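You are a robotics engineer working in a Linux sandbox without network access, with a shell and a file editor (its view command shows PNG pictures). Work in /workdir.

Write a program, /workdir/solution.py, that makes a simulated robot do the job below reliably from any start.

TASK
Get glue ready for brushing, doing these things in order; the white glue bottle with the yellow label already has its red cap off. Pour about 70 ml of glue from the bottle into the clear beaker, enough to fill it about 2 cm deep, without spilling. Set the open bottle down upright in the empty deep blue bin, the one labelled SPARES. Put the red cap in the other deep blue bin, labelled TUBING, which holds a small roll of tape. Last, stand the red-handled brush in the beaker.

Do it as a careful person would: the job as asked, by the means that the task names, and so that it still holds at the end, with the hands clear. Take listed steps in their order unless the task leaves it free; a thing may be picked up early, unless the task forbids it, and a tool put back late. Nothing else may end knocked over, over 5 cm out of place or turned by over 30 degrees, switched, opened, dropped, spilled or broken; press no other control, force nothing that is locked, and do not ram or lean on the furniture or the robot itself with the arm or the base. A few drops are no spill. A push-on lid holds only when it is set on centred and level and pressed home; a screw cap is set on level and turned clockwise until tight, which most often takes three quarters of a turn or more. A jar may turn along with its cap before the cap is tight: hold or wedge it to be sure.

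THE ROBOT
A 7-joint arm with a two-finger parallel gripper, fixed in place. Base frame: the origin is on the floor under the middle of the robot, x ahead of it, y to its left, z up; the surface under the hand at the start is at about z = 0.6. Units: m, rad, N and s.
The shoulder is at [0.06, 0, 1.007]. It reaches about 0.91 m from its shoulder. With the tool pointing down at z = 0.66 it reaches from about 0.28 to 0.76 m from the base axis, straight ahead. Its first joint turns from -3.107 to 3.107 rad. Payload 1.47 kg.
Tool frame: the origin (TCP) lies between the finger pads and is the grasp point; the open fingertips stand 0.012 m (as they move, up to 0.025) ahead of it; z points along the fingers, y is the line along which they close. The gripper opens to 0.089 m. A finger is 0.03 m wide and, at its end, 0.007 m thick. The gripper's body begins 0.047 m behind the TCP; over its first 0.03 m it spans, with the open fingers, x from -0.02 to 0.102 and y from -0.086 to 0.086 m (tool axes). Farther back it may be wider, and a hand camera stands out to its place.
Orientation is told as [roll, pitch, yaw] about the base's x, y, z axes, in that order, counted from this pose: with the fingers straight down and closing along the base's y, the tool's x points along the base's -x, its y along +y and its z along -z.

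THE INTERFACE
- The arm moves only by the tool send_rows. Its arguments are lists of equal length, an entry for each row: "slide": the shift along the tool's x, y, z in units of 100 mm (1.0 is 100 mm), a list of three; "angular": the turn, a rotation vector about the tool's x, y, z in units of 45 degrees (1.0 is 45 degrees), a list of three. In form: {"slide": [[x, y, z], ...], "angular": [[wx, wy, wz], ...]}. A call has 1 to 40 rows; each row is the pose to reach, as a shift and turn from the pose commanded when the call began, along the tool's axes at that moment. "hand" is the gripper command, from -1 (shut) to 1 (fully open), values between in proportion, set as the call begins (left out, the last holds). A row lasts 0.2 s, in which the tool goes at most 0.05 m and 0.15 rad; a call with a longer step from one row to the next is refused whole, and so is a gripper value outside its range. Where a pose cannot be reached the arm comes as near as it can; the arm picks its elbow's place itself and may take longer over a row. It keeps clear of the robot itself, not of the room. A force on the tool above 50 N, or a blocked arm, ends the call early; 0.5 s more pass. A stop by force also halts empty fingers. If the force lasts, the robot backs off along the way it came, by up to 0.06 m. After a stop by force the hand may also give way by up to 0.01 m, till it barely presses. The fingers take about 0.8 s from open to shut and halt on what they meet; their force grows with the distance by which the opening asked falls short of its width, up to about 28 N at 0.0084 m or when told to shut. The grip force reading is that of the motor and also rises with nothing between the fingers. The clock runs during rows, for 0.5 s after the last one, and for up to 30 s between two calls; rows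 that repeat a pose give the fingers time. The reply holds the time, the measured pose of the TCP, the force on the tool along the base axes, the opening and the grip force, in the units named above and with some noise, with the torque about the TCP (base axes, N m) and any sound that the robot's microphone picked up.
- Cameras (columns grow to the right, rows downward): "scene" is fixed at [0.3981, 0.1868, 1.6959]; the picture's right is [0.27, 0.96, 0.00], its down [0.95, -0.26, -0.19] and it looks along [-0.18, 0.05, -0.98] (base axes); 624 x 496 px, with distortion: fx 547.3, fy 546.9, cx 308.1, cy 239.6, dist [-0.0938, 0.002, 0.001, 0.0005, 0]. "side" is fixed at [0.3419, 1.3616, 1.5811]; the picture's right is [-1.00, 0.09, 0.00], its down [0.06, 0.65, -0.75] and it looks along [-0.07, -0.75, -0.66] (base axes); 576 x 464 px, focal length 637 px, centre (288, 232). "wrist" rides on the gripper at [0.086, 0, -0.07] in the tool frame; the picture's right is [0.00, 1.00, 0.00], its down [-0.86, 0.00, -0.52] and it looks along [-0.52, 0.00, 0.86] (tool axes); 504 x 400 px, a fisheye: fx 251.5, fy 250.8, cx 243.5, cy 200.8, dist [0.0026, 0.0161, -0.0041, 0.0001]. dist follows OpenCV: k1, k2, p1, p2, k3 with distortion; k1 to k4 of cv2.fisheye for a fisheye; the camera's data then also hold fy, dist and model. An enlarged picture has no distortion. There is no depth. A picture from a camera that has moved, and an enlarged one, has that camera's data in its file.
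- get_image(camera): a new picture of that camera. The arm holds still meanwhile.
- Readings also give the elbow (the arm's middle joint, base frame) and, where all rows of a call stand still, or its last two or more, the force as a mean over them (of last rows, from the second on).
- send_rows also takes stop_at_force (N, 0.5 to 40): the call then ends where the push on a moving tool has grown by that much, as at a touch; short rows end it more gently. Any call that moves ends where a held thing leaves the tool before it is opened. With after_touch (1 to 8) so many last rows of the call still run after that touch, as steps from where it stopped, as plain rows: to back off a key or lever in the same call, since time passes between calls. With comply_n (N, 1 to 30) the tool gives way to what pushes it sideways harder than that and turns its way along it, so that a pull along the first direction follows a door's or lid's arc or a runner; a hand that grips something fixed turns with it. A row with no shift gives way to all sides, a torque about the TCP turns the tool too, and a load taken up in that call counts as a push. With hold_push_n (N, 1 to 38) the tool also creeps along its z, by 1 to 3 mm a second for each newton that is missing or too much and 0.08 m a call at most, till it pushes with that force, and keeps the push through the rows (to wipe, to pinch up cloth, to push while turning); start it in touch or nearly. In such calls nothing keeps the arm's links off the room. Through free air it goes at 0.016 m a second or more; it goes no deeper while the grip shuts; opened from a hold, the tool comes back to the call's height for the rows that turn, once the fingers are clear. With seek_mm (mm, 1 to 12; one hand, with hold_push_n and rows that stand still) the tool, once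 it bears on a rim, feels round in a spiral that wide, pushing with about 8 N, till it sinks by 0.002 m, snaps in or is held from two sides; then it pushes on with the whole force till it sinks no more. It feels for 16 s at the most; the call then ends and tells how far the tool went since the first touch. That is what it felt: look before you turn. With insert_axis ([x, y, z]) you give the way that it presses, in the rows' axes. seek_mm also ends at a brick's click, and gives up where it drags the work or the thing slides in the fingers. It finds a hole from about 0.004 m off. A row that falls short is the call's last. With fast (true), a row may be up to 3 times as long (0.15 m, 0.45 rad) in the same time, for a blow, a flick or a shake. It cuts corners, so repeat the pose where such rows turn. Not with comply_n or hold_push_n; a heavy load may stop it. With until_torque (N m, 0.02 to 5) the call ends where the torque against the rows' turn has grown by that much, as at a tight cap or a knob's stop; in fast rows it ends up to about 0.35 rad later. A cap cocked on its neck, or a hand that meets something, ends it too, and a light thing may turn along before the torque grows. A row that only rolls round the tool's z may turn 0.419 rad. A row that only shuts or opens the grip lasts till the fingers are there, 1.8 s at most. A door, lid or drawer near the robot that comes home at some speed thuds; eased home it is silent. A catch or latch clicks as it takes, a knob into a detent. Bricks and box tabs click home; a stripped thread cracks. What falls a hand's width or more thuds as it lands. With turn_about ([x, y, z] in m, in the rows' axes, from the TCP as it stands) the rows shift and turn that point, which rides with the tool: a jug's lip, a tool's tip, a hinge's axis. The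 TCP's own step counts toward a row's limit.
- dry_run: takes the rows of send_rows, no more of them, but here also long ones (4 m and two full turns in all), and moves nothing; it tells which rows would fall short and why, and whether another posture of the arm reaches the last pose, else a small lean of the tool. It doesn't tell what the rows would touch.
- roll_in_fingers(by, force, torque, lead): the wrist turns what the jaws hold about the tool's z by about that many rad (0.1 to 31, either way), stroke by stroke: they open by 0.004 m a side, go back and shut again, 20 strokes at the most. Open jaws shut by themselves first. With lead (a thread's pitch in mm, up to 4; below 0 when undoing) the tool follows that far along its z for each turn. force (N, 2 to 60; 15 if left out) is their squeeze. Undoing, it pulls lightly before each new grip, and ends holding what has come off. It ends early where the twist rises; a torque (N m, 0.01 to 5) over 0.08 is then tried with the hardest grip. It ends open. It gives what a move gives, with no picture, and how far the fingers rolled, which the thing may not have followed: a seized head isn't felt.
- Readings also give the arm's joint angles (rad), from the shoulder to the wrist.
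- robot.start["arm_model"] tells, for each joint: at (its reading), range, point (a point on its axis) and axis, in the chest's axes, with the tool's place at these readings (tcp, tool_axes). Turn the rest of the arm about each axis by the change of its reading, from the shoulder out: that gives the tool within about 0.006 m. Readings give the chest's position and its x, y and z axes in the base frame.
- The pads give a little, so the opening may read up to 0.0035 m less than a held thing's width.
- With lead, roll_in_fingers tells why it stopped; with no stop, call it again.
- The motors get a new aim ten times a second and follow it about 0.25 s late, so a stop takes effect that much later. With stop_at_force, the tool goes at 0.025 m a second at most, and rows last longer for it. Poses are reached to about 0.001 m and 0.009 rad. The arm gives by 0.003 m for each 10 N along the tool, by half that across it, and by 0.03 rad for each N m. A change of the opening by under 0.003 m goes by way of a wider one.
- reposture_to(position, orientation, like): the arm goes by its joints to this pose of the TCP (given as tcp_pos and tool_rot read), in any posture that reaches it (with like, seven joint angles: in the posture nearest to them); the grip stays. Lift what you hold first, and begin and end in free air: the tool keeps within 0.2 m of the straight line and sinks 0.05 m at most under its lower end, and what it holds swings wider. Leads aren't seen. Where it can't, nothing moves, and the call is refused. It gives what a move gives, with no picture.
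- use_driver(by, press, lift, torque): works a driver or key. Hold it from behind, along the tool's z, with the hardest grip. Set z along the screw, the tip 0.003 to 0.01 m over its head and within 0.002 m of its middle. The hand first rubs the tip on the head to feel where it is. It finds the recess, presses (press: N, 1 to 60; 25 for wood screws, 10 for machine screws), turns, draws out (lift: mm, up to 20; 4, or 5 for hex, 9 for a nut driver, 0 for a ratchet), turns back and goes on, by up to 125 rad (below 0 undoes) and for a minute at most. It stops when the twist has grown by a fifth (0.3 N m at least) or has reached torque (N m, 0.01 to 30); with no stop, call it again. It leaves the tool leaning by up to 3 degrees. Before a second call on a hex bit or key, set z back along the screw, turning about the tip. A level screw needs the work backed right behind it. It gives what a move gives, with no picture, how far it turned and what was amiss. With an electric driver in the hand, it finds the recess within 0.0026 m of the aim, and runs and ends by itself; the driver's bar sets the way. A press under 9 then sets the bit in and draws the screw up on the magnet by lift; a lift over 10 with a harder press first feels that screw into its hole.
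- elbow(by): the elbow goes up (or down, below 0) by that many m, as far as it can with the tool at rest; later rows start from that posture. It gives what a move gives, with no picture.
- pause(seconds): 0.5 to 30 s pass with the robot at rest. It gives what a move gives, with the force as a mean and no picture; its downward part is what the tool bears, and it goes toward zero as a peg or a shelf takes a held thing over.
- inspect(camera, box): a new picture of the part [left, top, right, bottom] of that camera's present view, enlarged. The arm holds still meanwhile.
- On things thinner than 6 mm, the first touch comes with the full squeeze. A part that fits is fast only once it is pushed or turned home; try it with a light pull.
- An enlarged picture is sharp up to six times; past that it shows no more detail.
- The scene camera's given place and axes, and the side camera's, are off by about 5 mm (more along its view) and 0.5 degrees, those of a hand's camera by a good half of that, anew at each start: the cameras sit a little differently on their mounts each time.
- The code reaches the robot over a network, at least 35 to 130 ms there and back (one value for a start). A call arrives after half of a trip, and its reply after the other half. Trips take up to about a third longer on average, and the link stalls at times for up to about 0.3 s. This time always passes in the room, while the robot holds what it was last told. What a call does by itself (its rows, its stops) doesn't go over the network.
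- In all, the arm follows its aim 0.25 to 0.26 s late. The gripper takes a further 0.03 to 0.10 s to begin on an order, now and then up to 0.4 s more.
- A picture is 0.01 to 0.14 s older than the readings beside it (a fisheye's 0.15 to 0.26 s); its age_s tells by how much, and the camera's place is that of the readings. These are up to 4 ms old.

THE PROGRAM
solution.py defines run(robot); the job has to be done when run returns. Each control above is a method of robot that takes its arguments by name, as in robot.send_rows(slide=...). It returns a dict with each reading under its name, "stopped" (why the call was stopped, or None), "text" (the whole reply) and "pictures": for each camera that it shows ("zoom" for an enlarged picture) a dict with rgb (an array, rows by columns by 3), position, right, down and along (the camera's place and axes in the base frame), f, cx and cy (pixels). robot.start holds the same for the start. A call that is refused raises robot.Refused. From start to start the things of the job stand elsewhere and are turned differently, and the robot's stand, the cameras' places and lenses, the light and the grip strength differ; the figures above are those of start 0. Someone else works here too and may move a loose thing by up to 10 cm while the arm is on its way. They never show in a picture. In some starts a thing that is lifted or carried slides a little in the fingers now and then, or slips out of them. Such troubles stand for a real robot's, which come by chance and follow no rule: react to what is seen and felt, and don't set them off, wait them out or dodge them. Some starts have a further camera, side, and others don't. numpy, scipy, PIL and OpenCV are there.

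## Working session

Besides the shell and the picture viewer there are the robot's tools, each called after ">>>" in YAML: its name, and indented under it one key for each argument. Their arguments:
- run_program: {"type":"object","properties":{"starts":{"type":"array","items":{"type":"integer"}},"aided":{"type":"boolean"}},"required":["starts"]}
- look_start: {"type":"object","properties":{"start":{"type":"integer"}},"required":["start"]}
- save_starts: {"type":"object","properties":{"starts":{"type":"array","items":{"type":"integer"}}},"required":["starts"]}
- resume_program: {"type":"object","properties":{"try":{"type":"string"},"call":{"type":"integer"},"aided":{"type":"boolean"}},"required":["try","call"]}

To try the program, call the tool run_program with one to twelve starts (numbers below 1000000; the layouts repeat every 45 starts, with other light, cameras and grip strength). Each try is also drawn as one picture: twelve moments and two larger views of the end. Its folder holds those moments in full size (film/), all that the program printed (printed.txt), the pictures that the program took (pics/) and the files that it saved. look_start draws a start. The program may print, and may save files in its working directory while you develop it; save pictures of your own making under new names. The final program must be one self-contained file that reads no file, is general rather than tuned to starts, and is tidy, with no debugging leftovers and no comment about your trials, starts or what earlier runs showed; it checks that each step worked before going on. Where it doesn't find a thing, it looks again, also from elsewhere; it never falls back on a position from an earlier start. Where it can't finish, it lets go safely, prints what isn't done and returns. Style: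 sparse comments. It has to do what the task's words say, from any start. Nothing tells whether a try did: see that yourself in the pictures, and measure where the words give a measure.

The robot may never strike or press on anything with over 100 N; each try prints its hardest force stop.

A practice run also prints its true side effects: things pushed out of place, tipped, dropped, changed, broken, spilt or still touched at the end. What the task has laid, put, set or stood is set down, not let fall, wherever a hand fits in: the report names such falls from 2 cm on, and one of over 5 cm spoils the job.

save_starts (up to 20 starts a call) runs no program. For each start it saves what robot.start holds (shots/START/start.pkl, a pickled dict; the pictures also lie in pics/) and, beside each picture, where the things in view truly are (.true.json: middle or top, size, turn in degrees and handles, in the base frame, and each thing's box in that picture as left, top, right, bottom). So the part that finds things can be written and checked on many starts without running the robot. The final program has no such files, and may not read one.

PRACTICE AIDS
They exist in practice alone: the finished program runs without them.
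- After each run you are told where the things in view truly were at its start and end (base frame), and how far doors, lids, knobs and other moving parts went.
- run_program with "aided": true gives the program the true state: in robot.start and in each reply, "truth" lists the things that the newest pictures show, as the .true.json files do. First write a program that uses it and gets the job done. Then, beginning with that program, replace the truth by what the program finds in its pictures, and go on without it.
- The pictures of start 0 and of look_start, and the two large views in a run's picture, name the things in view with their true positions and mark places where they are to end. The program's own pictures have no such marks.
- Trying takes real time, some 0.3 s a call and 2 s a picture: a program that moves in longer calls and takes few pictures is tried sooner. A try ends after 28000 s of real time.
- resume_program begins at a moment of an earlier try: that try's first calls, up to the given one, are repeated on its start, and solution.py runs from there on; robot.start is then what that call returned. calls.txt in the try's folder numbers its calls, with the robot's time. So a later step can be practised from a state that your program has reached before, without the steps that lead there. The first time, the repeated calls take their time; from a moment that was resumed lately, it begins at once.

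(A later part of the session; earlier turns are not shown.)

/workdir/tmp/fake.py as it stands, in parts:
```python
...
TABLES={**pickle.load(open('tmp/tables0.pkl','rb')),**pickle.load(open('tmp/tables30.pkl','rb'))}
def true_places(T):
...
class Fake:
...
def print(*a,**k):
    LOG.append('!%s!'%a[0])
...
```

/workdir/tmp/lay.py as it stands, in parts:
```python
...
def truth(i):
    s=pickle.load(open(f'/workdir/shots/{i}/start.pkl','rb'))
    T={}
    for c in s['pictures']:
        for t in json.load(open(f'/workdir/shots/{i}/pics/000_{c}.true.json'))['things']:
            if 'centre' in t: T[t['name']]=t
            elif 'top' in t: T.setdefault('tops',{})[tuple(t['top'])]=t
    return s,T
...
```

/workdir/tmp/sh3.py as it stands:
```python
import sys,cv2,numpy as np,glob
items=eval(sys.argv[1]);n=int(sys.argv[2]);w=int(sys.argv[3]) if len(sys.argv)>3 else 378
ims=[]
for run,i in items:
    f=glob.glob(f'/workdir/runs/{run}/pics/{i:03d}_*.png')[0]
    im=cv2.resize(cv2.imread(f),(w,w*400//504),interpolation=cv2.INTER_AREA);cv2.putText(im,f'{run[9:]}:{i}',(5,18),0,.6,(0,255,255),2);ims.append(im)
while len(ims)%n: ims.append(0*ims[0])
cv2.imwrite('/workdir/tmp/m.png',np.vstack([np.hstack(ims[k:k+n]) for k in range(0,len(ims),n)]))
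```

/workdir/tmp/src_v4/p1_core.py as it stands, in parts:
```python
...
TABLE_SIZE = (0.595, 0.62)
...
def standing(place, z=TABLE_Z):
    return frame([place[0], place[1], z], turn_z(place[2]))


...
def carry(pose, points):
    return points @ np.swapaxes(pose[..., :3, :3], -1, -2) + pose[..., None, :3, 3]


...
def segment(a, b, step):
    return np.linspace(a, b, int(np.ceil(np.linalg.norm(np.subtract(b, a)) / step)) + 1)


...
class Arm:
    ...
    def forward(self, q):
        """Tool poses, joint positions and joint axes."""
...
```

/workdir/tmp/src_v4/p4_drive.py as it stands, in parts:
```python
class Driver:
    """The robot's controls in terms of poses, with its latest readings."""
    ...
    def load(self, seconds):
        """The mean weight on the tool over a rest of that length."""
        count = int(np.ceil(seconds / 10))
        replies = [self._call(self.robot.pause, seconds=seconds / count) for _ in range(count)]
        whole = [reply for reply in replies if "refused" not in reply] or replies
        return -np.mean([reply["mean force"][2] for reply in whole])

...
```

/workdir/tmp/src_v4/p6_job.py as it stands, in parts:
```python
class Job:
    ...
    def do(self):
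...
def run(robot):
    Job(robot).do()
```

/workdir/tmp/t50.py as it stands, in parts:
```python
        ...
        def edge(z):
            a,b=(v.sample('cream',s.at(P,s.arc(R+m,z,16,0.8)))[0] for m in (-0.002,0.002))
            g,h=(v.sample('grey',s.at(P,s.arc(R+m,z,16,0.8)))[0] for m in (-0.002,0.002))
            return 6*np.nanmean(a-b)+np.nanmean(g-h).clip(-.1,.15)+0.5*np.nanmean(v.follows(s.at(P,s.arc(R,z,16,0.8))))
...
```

View /workdir/tmp/m.png

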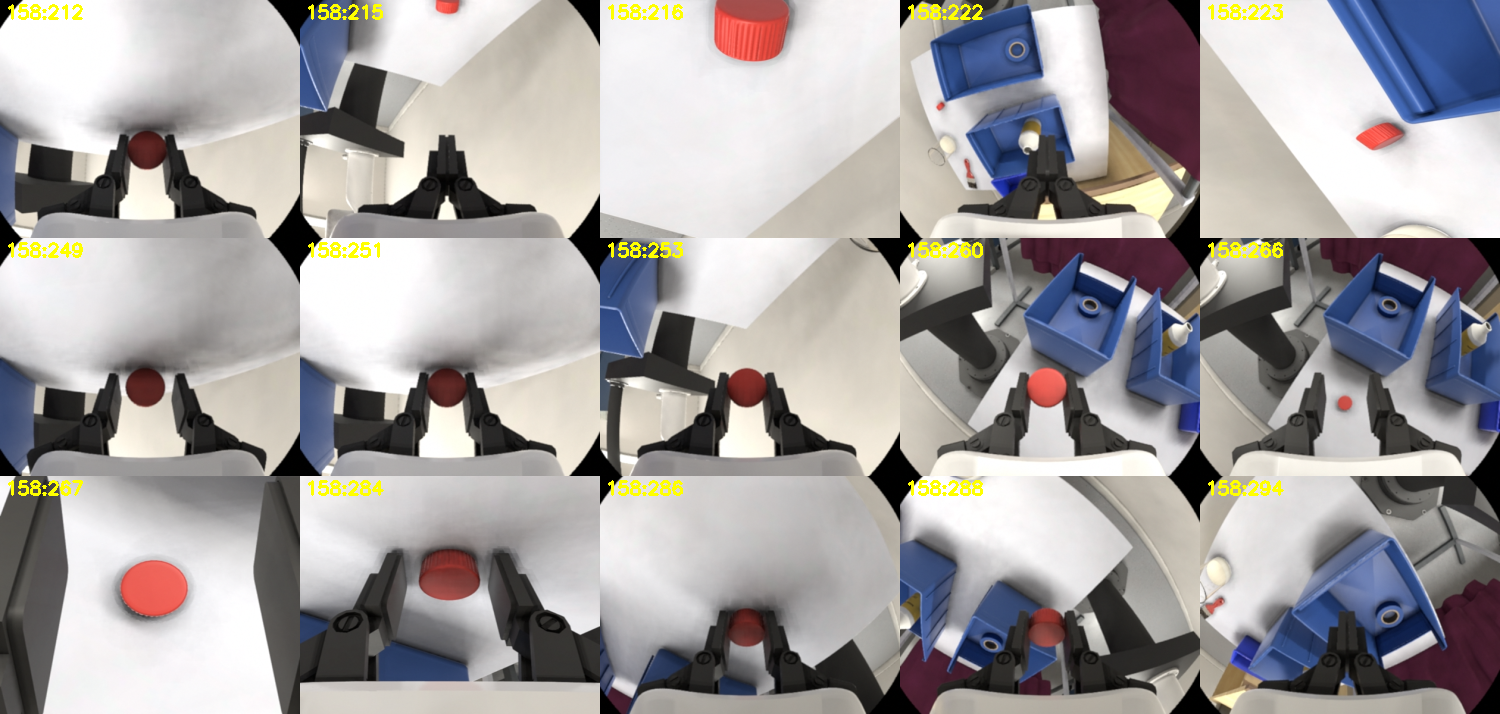

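```bash
cd /workdir && cat src/p4_drive.py; cat tmp/fake.py; cat tmp/t42.py
```

```text
class Driver:
    """The robot's controls in terms of poses, with its latest readings."""

    def __init__(self, robot):
        self.robot, self.arm = robot, Arm(robot.start)
        self._note(robot.start)

    def _note(self, reply):
        axes = Rotation.from_euler("xyz", reply["tool_rot"]).as_matrix() @ FINGERS_DOWN
        self.pose = frame(reply["tcp_pos"], axes)
        self.q, self.gap = np.array(reply["joint angles"]), reply["finger_gap"]
        return reply

    def _call(self, control, **arguments):
        try:
            return self._note(control(**arguments))
        except self.robot.Refused as refusal:
            return self._note(self.robot.pause(seconds=0.5)) | {"stopped": str(refusal), "refused": True}

    def move(self, *poses, step=0.025, spin=0.08, **options):
        """Goes straight through the poses; returns why it ended early, or None."""
        rows = [self.pose]
        for pose in poses:
            last = rows[-1]
            shift, twist = pose[:3, 3] - last[:3, 3], rotation_vector(pose[:3, :3] @ last[:3, :3].T)
            count = int(max(np.linalg.norm(shift) / step, np.linalg.norm(twist) / spin)) + 1
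            rows += [frame(last[:3, 3] + share * shift, turn(twist, share) @ last[:3, :3])
                     for share in np.arange(1, count + 1) / count]
        rows = np.array(rows[1:] + rows[-1:])
        for part in np.array_split(rows, len(rows) // 40 + 1):
            relative = np.linalg.inv(self.pose) @ part
            reply = self._call(self.robot.send_rows, slide=(relative[:, :3, 3] / 0.1).tolist(),
                               angular=(rotation_vector(relative[:, :3, :3]) / (np.pi / 4)).tolist(), **options)
            if reply["stopped"] or "out of reach" in reply["text"]:
                return reply["stopped"] or "out of reach"
        return None

    def reposture(self, postures, stride=0.6):
        """Goes straight in joint space through the postures; returns why it ended early, or None."""
        legs = [np.linspace(a, b, int(np.abs(b - a).max() / stride) + 2)[1:] for a, b in pairwise([self.q, *postures])]
        for q in np.vstack(legs):
            pose = self.arm.forward(q)[0][0]
            angles = Rotation.from_matrix(pose[:3, :3] @ FINGERS_DOWN).as_euler("xyz")
            reply = self._call(self.robot.reposture_to, position=pose[:3, 3].tolist(), orientation=angles.tolist(),
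                               like=q.tolist())
            hitch = self.reposture([q], stride / 4) if "refused" in reply and stride > 0.2 else reply["stopped"]
            taken, planned = self.arm.links([self.q, q])[0]
            if hitch or np.abs(self.q - q).max() > 0.6 or np.abs(taken - planned).max() > 0.025:
                return hitch or "another posture was taken"
        return None

    def grip(self, gap):
        still = [[0.0, 0.0, 0.0]] * 3
        self._call(self.robot.send_rows, slide=still, angular=still, hand=float(np.clip(2 * gap / OPEN_GAP - 1, -1, 1)))

    def load(self, seconds):
        """The mean weight on the tool over a rest of that length."""
        count = int(np.ceil(seconds / 10))
        replies = [self._call(self.robot.pause, seconds=seconds / count) for _ in range(count)]
        whole = [reply for reply in replies if "refused" not in reply] or replies
        return -np.mean([reply["mean force"][2] for reply in whole])

    def picture(self, camera, box=None):
        try:
            if box is None:
                return self.robot.get_image(camera=camera)["pictures"][camera]
            return self.robot.inspect(camera=camera, box=box)["pictures"]["zoom"]
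        except self.robot.Refused as refusal:
            raise Setback(f"the {camera} camera gave no picture") from refusal
import sys,time,pickle,json;sys.path.insert(0,'tmp')
from lay import truth
exec(''.join(open('src/'+f).read() for f in ['p1_core.py','p2_see.py','p3_plan.py','p4_drive.py','p5_scene.py','p6_job.py']))
np.set_printoptions(precision=2,suppress=True,linewidth=200)
TABLES={**pickle.load(open('tmp/tables0.pkl','rb')),**pickle.load(open('tmp/tables30.pkl','rb'))}
def true_places(T):
    P={}
    for n,k in dict(bottle='glue bottle',beaker='lab beaker',cap='glue bottle cap',brush='glue brush').items():
        P[n]=np.array([*T[k]['centre'][:2],np.radians(T[k]['yaw'])])
    a=np.radians(T['glue bottle cap']['yaw']+180)
    b=sorted(T['tops'].values(),key=lambda t:np.dot(t['top'][:2],[np.cos(a),np.sin(a)]))
    for n,t in zip(('tubing','spares'),b): P[n]=np.array([*t['top'][:2],np.radians(t['yaw']-90)])
    P['tape']=P['tubing']+0.06*heading(P['tubing'][2])
    return P
WIDTHS=dict(bottle=.052,cap=.027,brush=.021)
class Fake:
    class Refused(Exception): pass
    def __init__(s,start):
        s.start=start;s.arm=Arm(start);s.q=np.array(start['joint angles']);s.gap=OPEN_GAP;s.n=0;s.w=1.66;s.job=None
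    def out(s,stopped=None,text=''):
        s.n+=1;p=s.arm.forward(s.q)[0][0]
        return {'tcp_pos':p[:3,3],'tool_rot':Rotation.from_matrix(p[:3,:3]@FINGERS_DOWN).as_euler('xyz'),'joint angles':s.q.copy(),'finger_gap':s.gap,'stopped':stopped,'text':text,'mean force':[0,0,-s.w]}
    def send_rows(s,slide,angular,hand=None,stop_at_force=None):
        p=s.arm.forward(s.q)[0][0];sc=s.job.scene
        if hand is not None:
            s.gap=(hand+1)*OPEN_GAP/2
            if hand==-1: s.gap=1.0*WIDTHS[min(WIDTHS,key=lambda n:np.hypot(*(sc.places[n][:2]-p[:2,3])))]
        for a,b in zip(slide,angular):
            t=p@frame(np.array(a)*0.1,turn(np.array(b),np.pi/4))
            q,e=s.arm.solve(t,s.q,5);s.q=q[0]
            if e[0]>1e-3 or s.arm.slack(s.q)<-0.08: return s.out(None,'out of reach')
            if sc.held:
                o=t@np.linalg.inv(sc.grasp)
                if stop_at_force and carry(o,SHAPES[sc.held][:,:3])[:,2].min()<0.601: return s.out('force')
                if sc.held=='bottle': s.w=min(s.w,1.66-0.065*(np.degrees(np.arccos(min(1,o[2,2])))-81))
        return s.out()
    def reposture_to(s,position,orientation,like): s.q=np.array(like);return s.out()
    def pause(s,seconds): return s.out()
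_Scene=Scene
class Scene(_Scene):
    def __init__(s,driver,pictures):
        super().__init__(driver,pictures);s.places.update(PL);s.table=TAB
    def locate_table(s): pass
    def look(s,cam,names=0):
        if s.held: s.slide=s.first_slide=np.zeros(4)
        s.brush_stands=s.held!='brush' and 'brush' not in s.places
    def is_sure(s,n):
        s.count=getattr(s,'count',0)+1;return n in s.places and s.count>2
    def take(s,n):
        super().take(n);z=s.grasp[:3,2];LOG.append('%s L%.0f'%(n,np.degrees(np.arctan2(z[0],-z[2]))))
_travel=Job.travel
def travel(s,paths,body,target=None,penalty=0.0):
    i=_travel(s,paths,body,target,penalty);pl=s.planner(target if target in WIDTHS or s.scene.held=="brush" else None);q=s.driver.q;m=[9,9,9]
    for p in paths[i]:
        q=s.driver.arm.solve(p,q,5)[0];ob=pl.furniture+pl.things
        m=np.minimum(m,[pl._hand_gaps(ob,p[None],body).min(),pl._arm_gaps(ob,q,body).min(),pl.arm.slack(q)[0]/10])
    if target=='beaker' and s.scene.held=='bottle': LOG.append(str((POUR_STANCES[i]*[57.3,57.3,1000,57.3]).round().astype(int)))
    LOG.append('%s(%d,%d,%.2f)'%(str(target)[:4],m[0]*1000,m[1]*1000,m[2]*10));return i
Job.travel=travel
_route=Planner.route
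def route(s,*a):
    r=_route(s,*a)
    if len(r[1])!=1: LOG.append('[%s]'%len(r[1]))
    if a[3] is not None and len(r[1]):
        qs=np.vstack([segment(x,y,.05) for x,y in pairwise([a[0],*r[1]])]);LOG.append('T%.0f'%np.degrees(np.arccos((s.arm.forward(qs)[0][:,2,:3]@a[3]).clip(-1,1))).max())
    return r
Planner.route=route
import builtins
def print(*a,**k):
    LOG.append('!%s!'%a[0])
if __name__=='__main__':
  for i in eval(sys.argv[1]):
    st,T=truth(i);PL=true_places(T);PL['tray']=pickle.load(open('tmp/trays.pkl','rb'))[i%45];TAB=TABLES[i];LOG=[];t0=time.time()
    r=Fake(st);r.job=Job(r)
    try: r.job.do()
    except Failure as e: LOG.append('FAIL %s'%e)
    builtins.print(i,' '.join(LOG),'n%d t%.0f'%(r.n,time.time()-t0),flush=True)
import sys
src=open('tmp/fake.py').read().split("if __name__")[0];exec(src)
Scene.examine_cap=lambda s:True
_lg=Scene.let_go
def lg(s,set_down):
    p=s.driver.pose@np.linalg.inv(s.grasp);_lg(s,set_down);LOG.append('down q%d z%.0f'%(s.cap_quarters,1000*(carry(p,SHAPES['cap'][:,:3])[:,2].min()-.6)))
Scene.let_go=lg
rng=np.random.default_rng(1)
for i in eval(sys.argv[1]):
    st,T=truth(i);PL=true_places(T);PL['tray']=pickle.load(open('tmp/trays.pkl','rb'))[i%45];TAB=TABLES[i];LOG=[];t0=time.time()
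    PL['bottle']=PL['spares'].copy()
    a,b=rng.uniform(-1,1,2)
    if rng.random()<.5: PL['cap']=np.array([*at(PL['tubing'][None],np.array([[-.03+.05*a,.035*b,0]]))[0,0,:2],0]);w='bin'
    else: w='table'
    r=Fake(st);j=r.job=Job(r);s=j.scene;s.cap_fell=True;s.cap_quarters=rng.integers(1,3);s.cap_yaw=rng.uniform(-3,3);q0=s.cap_quarters
    try: j.attempt(j.stow_cap,lambda:not s.held and not s.cap_quarters and s.lies_in('cap','tubing'))
    except Failure as e: LOG.append('FAIL %s'%e)
    builtins.print(i,w,'q%d'%q0,' '.join(LOG),'n%d t%.0f'%(r.n,time.time()-t0),flush=True)
```

```bash
cd /workdir && cat > tmp/t61.py <<'EOF'
import sys
src=open('tmp/fake.py').read().split("if __name__")[0];exec(src)
_rp=Driver.reposture
def rp(s,postures,stride=0.6):
    h=s.robot.job.scene.held
    if h and stride>0.5:
        qs=np.vstack([segment(x,y,.03) for x,y in pairwise([s.q,*postures])]);P=s.arm.forward(qs)[0][:,:3,3]
        p=carry(np.linalg.inv(standing(TAB)),P);edge=np.minimum(p[:,:2],np.array(TABLE_SIZE)-p[:,:2]).min(1)
        L=np.linalg.norm(np.diff(P,axis=0),axis=1)
        OUT.append((i,h,round(min(edge[0],edge[-1])*1e3),round(edge.min()*1e3),round(L.sum()*1e3),round(np.linalg.norm(P[0]-P[-1])*1e3),round(L[edge[1:]<0.02].sum()*1e3),round((p[:,2].max()-max(p[0,2],p[-1,2]))*1e3),round(len(qs)*.03,1)))
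    return _rp(s,postures,stride)
Driver.reposture=rp
OUT=[];LOGS={}
for i in eval(sys.argv[1]):
    st,T=truth(i);PL=true_places(T);PL['tray']=pickle.load(open('tmp/trays.pkl','rb'))[i%45];TAB=TABLES[i];LOG=[];t0=time.time()
    r=Fake(st);r.job=Job(r);r.job.do();LOGS[i]=' '.join(LOG)+' n%d t%.0f'%(r.n,time.time()-t0)
pickle.dump((OUT,LOGS),open(sys.argv[2],'wb'))
EOF
cat > tmp/t62.py <<'EOF'
import pickle,sys,numpy as np
O=[];G={}
for f in sys.argv[1:]:
    o,g=pickle.load(open(f,'rb'));O+=o;G.update(g)
for h in 'bottle','cap','brush':
    a=np.array([o[2:] for o in O if o[1]==h]);print(h,len(a),'mean end-edge,min-edge,len,straight,outside,rise,qlen',a.mean(0).round(1),'share outside %.3f'%(a[:,4].sum()/a[:,2].sum()))
    print('  ',[(o[0],)+o[2:] for o in O if o[1]==h and o[3]<min(o[2]-10,40)])
print([ (i,g) for i,g in G.items() if 'All four' not in g or 'Trying' in g]); print(np.mean([float(g.split(' t')[-1]) for g in G.values()]))
EOF
export OMP_NUM_THREADS=1; (timeout 570 python3 tmp/t61.py 'range(0,45,2)' tmp/r0.pkl) & (timeout 570 python3 tmp/t61.py 'range(1,45,2)' tmp/r1.pkl); wait; python3 tmp/t62.py tmp/r0.pkl tmp/r1.pkl
python3 - <<'EOF'
import pickle,numpy as np
T={**pickle.load(open('tmp/tables0.pkl','rb')),**pickle.load(open('tmp/tables30.pkl','rb'))}[23]
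c,s=np.cos(T[2]),np.sin(T[2])
for p in (0.475,0.152),(0.41,0.156),(0.4506,0.2655),(0.2861,0.2579):
    d=np.array(p)-T[:2];print(p,np.round([c*d[0]+s*d[1],c*d[1]-s*d[0]],3))
EOF
```

```text
bottle 90 mean end-edge,min-edge,len,straight,outside,rise,qlen [ 48.3  46.3 339.7 309.   17.6  12.9   1.7] share outside 0.052
   [(30, 123, 8, 526, 353, 33, 0, 4.6), (3, 62, 33, 540, 490, 0, 4, 2.9)]
cap 45 mean end-edge,min-edge,len,straight,outside,rise,qlen [ 52.3  52.3 501.  296.4   0.   29.6   3.4] share outside 0.000
   []
brush 67 mean end-edge,min-edge,len,straight,outside,rise,qlen [ 81.5  78.9 367.7 223.    5.2  24.    2.4] share outside 0.014
   [(12, 10, -54, 936, 523, 254, 116, 4.3), (38, 104, 7, 739, 305, 92, 85, 3.7)]
[]
9.466666666666667
(0.475, 0.152) [ 0.116 -0.028]
(0.41, 0.156) [0.073 0.021]
(0.4506, 0.2655) [0.179 0.069]
(0.2861, 0.2579) [0.059 0.181]
```

```bash
cd /workdir && cmp solution.py tmp/final_v4.py && OMP_NUM_THREADS=2 python3 tmp/t50.py 035 "{148:(.47,.404),149:(.542,.53),150:(.551,.34),151:(.272,.427),152:(.544,.341),153:(.448,-.135),154:(.626,.468),155:(.455,.524),156:(.478,.303),157:(.425,.589),158:(.578,.379),159:(.42,.465)}" 2>/dev/null
```

```text
148 6 depth mm [16.  16.5 18.  16.  17.  17.5] median 16.75000000000001
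149 4 depth mm [19.  19.  18.5 18.5] median 18.750000000000014
150 8 depth mm [18.5 17.5 17.5 17.  17.  17.  17.5 16.5] median 17.25000000000001
151 3 depth mm [18.5 18.5 18. ] median 18.50000000000001
152 4 depth mm [18.  18.5 17.5 16.5] median 17.75000000000001
153 3 depth mm [17. 16. 17.] median 17.00000000000001
154 0 depth mm [] median None
155 4 depth mm [20.  15.5 15.5 15. ] median 15.50000000000001
156 9 depth mm [18.  18.5 18.5 18.5 20.  19.5 19.  19.  18.5] median 18.50000000000001
157 9 depth mm [20.5 18.5 17.5 17.5 18.  18.5 18.  18.  18. ] median 18.00000000000001
158 8 depth mm [18.  19.5 20.5 18.  18.  18.5 19.  19.5] median 18.750000000000014
159 5 depth mm [18.5 21.5 19.5 20.5 20.5] median 20.500000000000014
```

View /workdir/tmp/m.png

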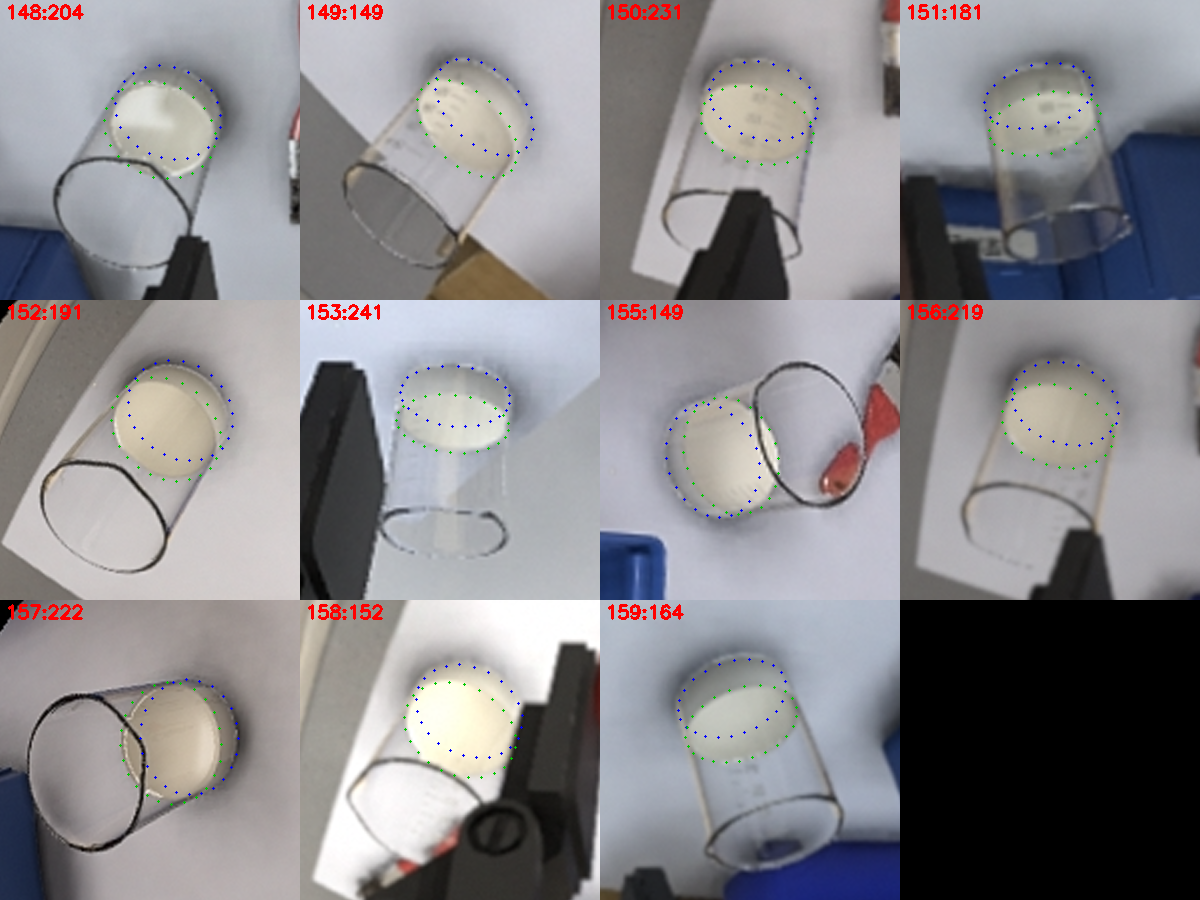

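>>> run_program:
  starts: [160,161,162,163,164,165,166,167,168,169,170,171]

```text
start 160: the program ran to its end; ended at 632 s after 267 calls; force stops 0; side effects: none; picture: runs/036_start160/film.png
truly, at the start (base frame, m): glue bottle middle [0.268, 0.363, 0.666], turned 170.0 degrees; lab beaker middle [0.432, 0.317, 0.647], turned 75.0 degrees; shelf bin top [0.189, 0.528, 0.604], turned -135.0 degrees; glue bottle cap middle [0.269, 0.156, 0.608], turned -135.0 degrees; shelf bin top [0.069, 0.408, 0.604], turned -135.0 degrees; glue brush middle [0.573, 0.491, 0.606], turned 130.0 degrees
truly, at the end (base frame, m): glue bottle middle [0.191, 0.538, 0.67], turned 16.0 degrees; lab beaker middle [0.432, 0.316, 0.647], turned 74.0 degrees; shelf bin top [0.189, 0.528, 0.604], turned -135.0 degrees; glue bottle cap middle [0.058, 0.366, 0.612], turned -32.0 degrees; shelf bin top [0.069, 0.408, 0.604], turned -135.0 degrees; glue brush middle [0.44, 0.303, 0.678], turned 115.0 degrees; spares bin middle [0.189, 0.528, 0.662], turned -135.0 degrees; tubing bin middle [0.069, 0.408, 0.662], turned -135.0 degrees
Trying again: the bottle slipped out of the fingers.
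Trying again: something has moved at the beaker.
Poured 69 ml by weight.
Trying again: the brush slipped out of the fingers.
All four steps are done.

start 161: the program ran to its end; ended at 596 s after 224 calls; force stops 0; side effects: none; picture: runs/036_start161/film.png
truly, at the start (base frame, m): glue bottle middle [0.352, 0.45, 0.666], turned 15.0 degrees; lab beaker middle [0.633, 0.434, 0.647], turned 40.0 degrees; shelf bin top [0.179, 0.615, 0.604], turned -134.0 degrees; glue bottle cap middle [0.337, 0.168, 0.608], turned -135.0 degrees; shelf bin top [0.136, 0.419, 0.604], turned -135.0 degrees; glue brush middle [0.589, 0.537, 0.606], turned -133.0 degrees; tubing bin middle [0.136, 0.419, 0.662], turned -135.0 degrees; insulating tape middle [0.094, 0.462, 0.613], turned -135.0 degrees; spares bin middle [0.179, 0.615, 0.662], turned -134.0 degrees
truly, at the end (base frame, m): glue bottle middle [0.173, 0.636, 0.67], turned 104.0 degrees; lab beaker middle [0.633, 0.434, 0.647], turned 40.0 degrees; shelf bin top [0.179, 0.615, 0.604], turned -134.0 degrees; glue bottle cap middle [0.136, 0.384, 0.612], turned -6.0 degrees; shelf bin top [0.136, 0.419, 0.604], turned -135.0 degrees; glue brush middle [0.635, 0.452, 0.678], turned -92.0 degrees; spanner middle [0.428, 0.697, 0.608], turned -47.0 degrees; blue parts bin middle [0.416, 0.706, 0.637], turned -124.0 degrees
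Poured 68 ml by weight.
Trying again: the brush slipped out of the fingers.
All four steps are done.

start 162: the program ran to its end; ended at 519 s after 200 calls; force stops 0; side effects: none; picture: runs/036_start162/film.png
truly, at the start (base frame, m): glue bottle middle [0.286, 0.333, 0.666], turned -108.0 degrees; lab beaker middle [0.341, 0.242, 0.647], turned -18.0 degrees; shelf bin top [0.217, 0.549, 0.604], turned 35.0 degrees; glue bottle cap middle [0.265, 0.159, 0.608], turned -135.0 degrees; shelf bin top [0.065, 0.412, 0.604], turned -135.0 degrees; glue brush middle [0.568, 0.538, 0.606], turned -13.0 degrees
truly, at the end (base frame, m): glue bottle middle [0.23, 0.534, 0.67], turned 157.0 degrees; lab beaker middle [0.341, 0.242, 0.647], turned -18.0 degrees; shelf bin top [0.217, 0.549, 0.604], turned 35.0 degrees; glue bottle cap middle [0.054, 0.367, 0.612], turned -31.0 degrees; shelf bin top [0.065, 0.412, 0.604], turned -135.0 degrees; glue brush middle [0.33, 0.253, 0.678], turned -43.0 degrees; tubing bin middle [0.065, 0.412, 0.662], turned -135.0 degrees; spares bin middle [0.217, 0.549, 0.662], turned 35.0 degrees
Poured 67 ml by weight.
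Trying again: the arm stopped: stopped in row 17: the force on the tool changed by as much as was asked; the commanded pose now lies on the row's line, as far along as the tool got.
All four steps are done.

start 163: the program ran to its end; ended at 511 s after 198 calls; force stops 0; side effects: none; picture: runs/036_start163/film.png
truly, at the start (base frame, m): glue bottle middle [0.293, 0.298, 0.666], turned -113.0 degrees; lab beaker middle [0.452, 0.353, 0.647], turned 140.0 degrees; shelf bin top [0.215, 0.645, 0.604], turned 51.0 degrees; glue bottle cap middle [0.325, 0.17, 0.608], turned -135.0 degrees; shelf bin top [0.124, 0.423, 0.604], turned -135.0 degrees; glue brush middle [0.629, 0.504, 0.606], turned -104.0 degrees; tubing bin middle [0.124, 0.423, 0.662], turned -135.0 degrees; spares bin middle [0.215, 0.645, 0.662], turned 51.0 degrees; insulating tape middle [0.082, 0.465, 0.613], turned -135.0 degrees
truly, at the end (base frame, m): glue bottle middle [0.231, 0.635, 0.67], turned 167.0 degrees; lab beaker middle [0.452, 0.353, 0.647], turned 140.0 degrees; glue bottle cap middle [0.16, 0.423, 0.612], turned 149.0 degrees; shelf bin top [0.124, 0.423, 0.604], turned -135.0 degrees; glue brush middle [0.443, 0.37, 0.678], turned -66.0 degrees; tubing bin middle [0.124, 0.423, 0.662], turned -135.0 degrees; spanner middle [0.415, 0.7, 0.608], turned -47.0 degrees; blue parts bin middle [0.403, 0.709, 0.637], turned -124.0 degrees; spares bin middle [0.215, 0.645, 0.662], turned 51.0 degrees
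Poured 76 ml by weight.
All four steps are done.

start 164: the program ran to its end; ended at 371 s after 164 calls; force stops 0; side effects: none; picture: runs/036_start164/film.png
truly, at the start (base frame, m): glue bottle middle [0.478, 0.136, 0.666], turned 51.0 degrees; lab beaker middle [0.513, -0.124, 0.647], turned 56.0 degrees; shelf bin top [0.507, 0.325, 0.604], turned 180.0 degrees; glue bottle cap middle [0.3, 0.005, 0.608], turned 180.0 degrees; shelf bin top [0.337, 0.325, 0.604], turned 180.0 degrees; glue brush middle [0.639, 0.036, 0.606], turned 79.0 degrees; spares bin middle [0.507, 0.325, 0.662], turned 180.0 degrees; tubing bin middle [0.337, 0.325, 0.662], turned 180.0 degrees; insulating tape middle [0.337, 0.385, 0.613], turned 180.0 degrees; maroon dust sheet middle [0.247, 0.501, 0.67]; blue parts bin middle [0.736, 0.331, 0.637], turned -169.0 degrees; spanner middle [0.738, 0.316, 0.608], turned -92.0 degrees
truly, at the end (base frame, m): glue bottle middle [0.506, 0.346, 0.67], turned 130.0 degrees; lab beaker middle [0.513, -0.124, 0.647], turned 56.0 degrees; shelf bin top [0.507, 0.325, 0.604], turned 180.0 degrees; glue bottle cap middle [0.297, 0.301, 0.612], turned 90.0 degrees; shelf bin top [0.337, 0.325, 0.604], turned 180.0 degrees; glue brush middle [0.509, -0.139, 0.678], turned 75.0 degrees
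Poured 70 ml by weight.
All four steps are done.

start 165: the program ran to its end; ended at 384 s after 173 calls; force stops 0; side effects: none; picture: runs/036_start165/film.png
truly, at the start (base frame, m): glue bottle middle [0.291, 0.303, 0.666], turned 160.0 degrees; lab beaker middle [0.661, 0.384, 0.647], turned 17.0 degrees; shelf bin top [0.224, 0.564, 0.604], turned -135.0 degrees; glue bottle cap middle [0.304, 0.191, 0.608], turned -135.0 degrees; shelf bin top [0.104, 0.443, 0.604], turned -135.0 degrees; glue brush middle [0.5, 0.524, 0.606], turned -36.0 degrees
truly, at the end (base frame, m): glue bottle middle [0.224, 0.564, 0.67], turned -131.0 degrees; lab beaker middle [0.662, 0.384, 0.647], turned 17.0 degrees; glue bottle cap middle [0.102, 0.407, 0.612], turned 65.0 degrees; shelf bin top [0.104, 0.443, 0.604], turned -135.0 degrees; glue brush middle [0.664, 0.402, 0.678], turned -95.0 degrees
Poured 71 ml by weight.
Trying again: the arm stopped: stopped in row 17: the force on the tool changed by as much as was asked; the commanded pose now lies on the row's line, as far along as the tool got.
All four steps are done.

start 166: the program ran to its end; ended at 387 s after 171 calls; force stops 0; side effects: none; picture: runs/036_start166/film.png
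truly, at the start (base frame, m): glue bottle middle [0.317, 0.243, 0.666], turned -141.0 degrees; lab beaker middle [0.553, 0.323, 0.647], turned -137.0 degrees; shelf bin top [0.312, 0.61, 0.604], turned -131.0 degrees; glue bottle cap middle [0.387, 0.217, 0.608], turned -135.0 degrees; shelf bin top [0.187, 0.47, 0.604], turned -135.0 degrees; glue brush middle [0.586, 0.565, 0.606], turned -116.0 degrees
truly, at the end (base frame, m): glue bottle middle [0.298, 0.624, 0.67], turned -33.0 degrees; lab beaker middle [0.554, 0.323, 0.647], turned -137.0 degrees; shelf bin top [0.312, 0.61, 0.604], turned -131.0 degrees; glue bottle cap middle [0.184, 0.433, 0.612], turned 110.0 degrees; shelf bin top [0.187, 0.47, 0.604], turned -135.0 degrees; glue brush middle [0.569, 0.32, 0.678], turned 170.0 degrees; spares bin middle [0.312, 0.61, 0.662], turned -131.0 degrees
Poured 70 ml by weight.
All four steps are done.

start 167: the program ran to its end; ended at 537 s after 219 calls; force stops 0; side effects: none; picture: runs/036_start167/film.png
truly, at the start (base frame, m): glue bottle middle [0.332, 0.226, 0.666], turned 132.0 degrees; lab beaker middle [0.285, 0.386, 0.647], turned -82.0 degrees; shelf bin top [0.143, 0.645, 0.604], turned -135.0 degrees; glue bottle cap middle [0.223, 0.272, 0.608], turned -135.0 degrees; shelf bin top [0.023, 0.525, 0.604], turned -135.0 degrees; glue brush middle [0.561, 0.508, 0.606], turned 142.0 degrees
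truly, at the end (base frame, m): glue bottle middle [0.136, 0.671, 0.67], turned -129.0 degrees; lab beaker middle [0.285, 0.387, 0.647], turned -82.0 degrees; shelf bin top [0.143, 0.645, 0.604], turned -135.0 degrees; glue bottle cap middle [0.013, 0.48, 0.612], turned -58.0 degrees; shelf bin top [0.023, 0.525, 0.604], turned -135.0 degrees; glue brush middle [0.272, 0.394, 0.678], turned -33.0 degrees; spares bin middle [0.143, 0.645, 0.662], turned -135.0 degrees; tubing bin middle [0.023, 0.525, 0.662], turned -135.0 degrees; insulating tape middle [-0.02, 0.567, 0.613], turned -135.0 degrees
Poured 63 ml by weight.
Trying again: the brush slipped out of the fingers.
Trying again: something has moved at the brush.
All four steps are done.

start 168: the program ran to its end; ended at 369 s after 166 calls; force stops 0; side effects: none; picture: runs/036_start168/film.png
truly, at the start (base frame, m): glue bottle middle [0.252, 0.309, 0.666], turned -47.0 degrees; lab beaker middle [0.459, 0.259, 0.647], turned -76.0 degrees; shelf bin top [0.225, 0.508, 0.604], turned -135.0 degrees; glue bottle cap middle [0.305, 0.136, 0.608], turned -135.0 degrees; shelf bin top [0.105, 0.388, 0.604], turned -135.0 degrees; glue brush middle [0.602, 0.487, 0.606], turned 28.0 degrees
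truly, at the end (base frame, m): glue bottle middle [0.211, 0.525, 0.67], turned 38.0 degrees; lab beaker middle [0.459, 0.259, 0.647], turned -76.0 degrees; shelf bin top [0.225, 0.508, 0.604], turned -135.0 degrees; glue bottle cap middle [0.093, 0.349, 0.612], turned 150.0 degrees; shelf bin top [0.105, 0.388, 0.604], turned -135.0 degrees; glue brush middle [0.455, 0.276, 0.677], turned -78.0 degrees; spares bin middle [0.225, 0.508, 0.662], turned -135.0 degrees; tubing bin middle [0.105, 0.388, 0.662], turned -135.0 degrees
Poured 69 ml by weight.
All four steps are done.

start 169: the program ran to its end; ended at 375 s after 152 calls; force stops 0; side effects: none; picture: runs/036_start169/film.png
truly, at the start (base frame, m): glue bottle middle [0.234, 0.462, 0.666], turned -161.0 degrees; lab beaker middle [0.442, 0.393, 0.647], turned -95.0 degrees; shelf bin top [0.162, 0.626, 0.604], turned -135.0 degrees; glue bottle cap middle [0.242, 0.253, 0.608], turned -135.0 degrees; shelf bin top [0.042, 0.506, 0.604], turned -135.0 degrees; glue brush middle [0.46, 0.55, 0.606], turned 108.0 degrees
truly, at the end (base frame, m): glue bottle middle [0.15, 0.652, 0.67], turned 104.0 degrees; lab beaker middle [0.442, 0.393, 0.647], turned -95.0 degrees; shelf bin top [0.162, 0.626, 0.604], turned -135.0 degrees; glue bottle cap middle [0.03, 0.46, 0.612], turned -51.0 degrees; shelf bin top [0.042, 0.506, 0.604], turned -135.0 degrees; glue brush middle [0.454, 0.379, 0.678], turned 137.0 degrees; spares bin middle [0.162, 0.626, 0.662], turned -135.0 degrees
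Poured 70 ml by weight.
All four steps are done.

start 170: the program ran to its end; ended at 544 s after 234 calls; force stops 0; side effects: none; picture: runs/036_start170/film.png
truly, at the start (base frame, m): glue bottle middle [0.325, 0.212, 0.666], turned -28.0 degrees; lab beaker middle [0.416, 0.367, 0.647], turned -66.0 degrees; shelf bin top [0.293, 0.495, 0.604], turned -135.0 degrees; glue bottle cap middle [0.373, 0.122, 0.608], turned -135.0 degrees; shelf bin top [0.172, 0.375, 0.604], turned -135.0 degrees; glue brush middle [0.643, 0.516, 0.606], turned -81.0 degrees; spares bin middle [0.293, 0.495, 0.662], turned -135.0 degrees; tubing bin middle [0.172, 0.375, 0.662], turned -135.0 degrees; insulating tape middle [0.13, 0.417, 0.613], turned -135.0 degrees
truly, at the end (base frame, m): glue bottle middle [0.308, 0.511, 0.67], turned -129.0 degrees; lab beaker middle [0.416, 0.367, 0.647], turned -66.0 degrees; shelf bin top [0.293, 0.495, 0.604], turned -135.0 degrees; glue bottle cap middle [0.174, 0.338, 0.612], turned 18.0 degrees; shelf bin top [0.172, 0.375, 0.604], turned -135.0 degrees; glue brush middle [0.403, 0.377, 0.678], turned -35.0 degrees; spares bin middle [0.293, 0.495, 0.662], turned -135.0 degrees; tubing bin middle [0.172, 0.375, 0.662], turned -135.0 degrees; blue parts bin middle [0.45, 0.661, 0.637], turned -124.0 degrees; spanner middle [0.463, 0.652, 0.608], turned -47.0 degrees; insulating tape middle [0.13, 0.417, 0.613], turned -135.0 degrees
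Poured 75 ml by weight.
Trying again: the cap slipped out of the fingers.
All four steps are done.

start 171: the program ran to its end; ended at 365 s after 148 calls; force stops 0; side effects: none; picture: runs/036_start171/film.png
truly, at the start (base frame, m): glue bottle middle [0.353, 0.124, 0.666], turned 111.0 degrees; lab beaker middle [0.33, 0.324, 0.647], turned 178.0 degrees; shelf bin top [0.254, 0.59, 0.604], turned 57.0 degrees; glue bottle cap middle [0.309, 0.186, 0.608], turned -135.0 degrees; shelf bin top [0.109, 0.438, 0.604], turned -135.0 degrees; glue brush middle [0.522, 0.395, 0.606], turned -67.0 degrees; tubing bin middle [0.109, 0.438, 0.662], turned -135.0 degrees
truly, at the end (base frame, m): glue bottle middle [0.268, 0.581, 0.67], turned -97.0 degrees; lab beaker middle [0.33, 0.324, 0.647], turned 178.0 degrees; shelf bin top [0.254, 0.59, 0.604], turned 57.0 degrees; glue bottle cap middle [0.151, 0.447, 0.612], turned 151.0 degrees; shelf bin top [0.109, 0.438, 0.604], turned -135.0 degrees; glue brush middle [0.311, 0.326, 0.678], turned -6.0 degrees; tubing bin middle [0.109, 0.438, 0.662], turned -135.0 degrees; spares bin middle [0.254, 0.59, 0.662], turned 57.0 degrees; insulating tape middle [0.066, 0.481, 0.613], turned -135.0 degrees
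Poured 66 ml by weight.
Trying again: the brush slipped out of the fingers.
All four steps are done.
```

```bash
cd /workdir && OMP_NUM_THREADS=2 python3 tmp/t50.py 036 "{160:(.432,.316),161:(.633,.434),162:(.341,.242),163:(.452,.353),164:(.513,-.124),165:(.662,.384),166:(.554,.323),167:(.285,.387),168:(.459,.259),169:(.442,.393),170:(.416,.367),171:(.33,.324)}" 2>/dev/null; cp tmp/m.png tmp/depth036.png
for s in 162 165; do ls runs/036_start$s/pics | grep png | tail -14 | tr '\n' ' '; echo; tail -42 runs/036_start$s/calls.txt | awk '{printf "%s:%s:%s ", $1,$2,substr($4,1,4)}'; echo; done
python3 - <<'EOF'
import glob,subprocess
it=[]
for s in 162,165:
    fs=sorted(glob.glob(f'/workdir/runs/036_start{s}/pics/*_wrist.png'))[-10:];it+=[(f'036_start{s}',int(f.split('/')[-1][:3])) for f in fs]
subprocess.run(['python3','tmp/sh3.py',str(it),'5','300'])
EOF
ls runs/036_start160/film
```

```text
160 15 depth mm [17.  17.  17.5 17.5 19.  17.  17.  16.5 17.  15.5 16.  15.5 15.5 16.
 16. ] median 17.00000000000001
161 3 depth mm [14.  14.  19.5] median 14.000000000000007
162 8 depth mm [18.  17.5 18.5 20.  20.5 20.  18.5 17.5] median 18.50000000000001
163 6 depth mm [20.5 22.  21.5 20.  21.  20. ] median 20.750000000000014
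164 0 depth mm [] median None
165 3 depth mm [20.5 18.5 18.5] median 18.50000000000001
166 6 depth mm [18.5 18.5 18.  18.  18.  18. ] median 18.00000000000001
167 11 depth mm [16.5 13.5 14.  16.  15.5 15.5 18.5 15.  14.5 14.  15. ] median 15.00000000000001
168 5 depth mm [15. 14. 19. 19. 19.] median 19.000000000000014
169 3 depth mm [17.5 16.  16.5] median 16.50000000000001
170 6 depth mm [21.  20.  19.  20.  18.5 18. ] median 19.500000000000014
171 8 depth mm [17.5 18.  16.5 17.  19.  19.  19.  18.5] median 18.25000000000001
184_wrist.png 188_wrist.png 190_wrist.png 192_wrist.png 195_wrist.png 202_wrist.png 208_wrist.png 211_wrist.png 214_wrist.png 216_wrist.png 219_wrist.png 224_wrist.png 227_wrist.png 233_wrist.png 
159:446.3:send 160:446.4:get_ 161:448.7:repo 162:449.9:repo 163:450.0:get_ 164:451.1:send 165:458.5:send 166:462.2:send 167:463.6:send 168:465.8:send 169:465.8:get_ 170:467.5:send 171:469.7:repo 172:471.2:repo 173:472.8:repo 174:474.2:repo 175:474.3:get_ 176:475.5:send 177:481.9:send 178:481.9:get_ 179:483.0:send 180:486.8:send 181:486.9:get_ 182:488.5:send 183:488.6:get_ 184:491.0:send 185:491.1:get_ 186:492.9:repo 187:494.6:repo 188:496.0:repo 189:498.1:repo 190:498.2:get_ 191:499.7:send 192:503.8:send 193:503.8:get_ 194:505.3:send 195:510.1:send 196:513.6:send 197:515.2:send 198:516.6:send 199:516.7:get_ 200:519.2:send 
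157_wrist.png 158_wrist.png 159_scene.png 164_wrist.png 167_wrist.png 174_wrist.png 176_wrist.png 179_wrist.png 183_wrist.png 185_wrist.png 187_wrist.png 192_wrist.png 195_wrist.png 202_wrist.png 
132:316.3:get_ 133:318.2:send 134:319.8:repo 135:321.1:repo 136:322.4:repo 137:322.5:get_ 138:323.6:send 139:329.9:send 140:330.0:get_ 141:331.0:send 142:334.9:send 143:337.1:send 144:338.5:send 145:339.7:repo 146:339.7:get_ 147:341.4:repo 148:341.5:get_ 149:342.7:send 150:349.1:send 151:349.1:get_ 152:350.1:send 153:354.1:send 154:354.2:get_ 155:355.8:send 156:355.9:get_ 157:358.1:send 158:358.2:get_ 159:359.7:repo 160:361.1:repo 161:362.5:repo 162:364.1:repo 163:364.2:get_ 164:365.4:send 165:368.6:send 166:368.7:get_ 167:369.9:send 168:374.6:send 169:379.1:send 170:381.0:send 171:382.2:send 172:382.3:get_ 173:384.2:send 
00_0s.png
01_14s.png
02_37s.png
03_62s.png
04_87s.png
05_135s.png
06_174s.png
07_223s.png
08_297s.png
09_433s.png
10_540s.png
11_632s.png
```

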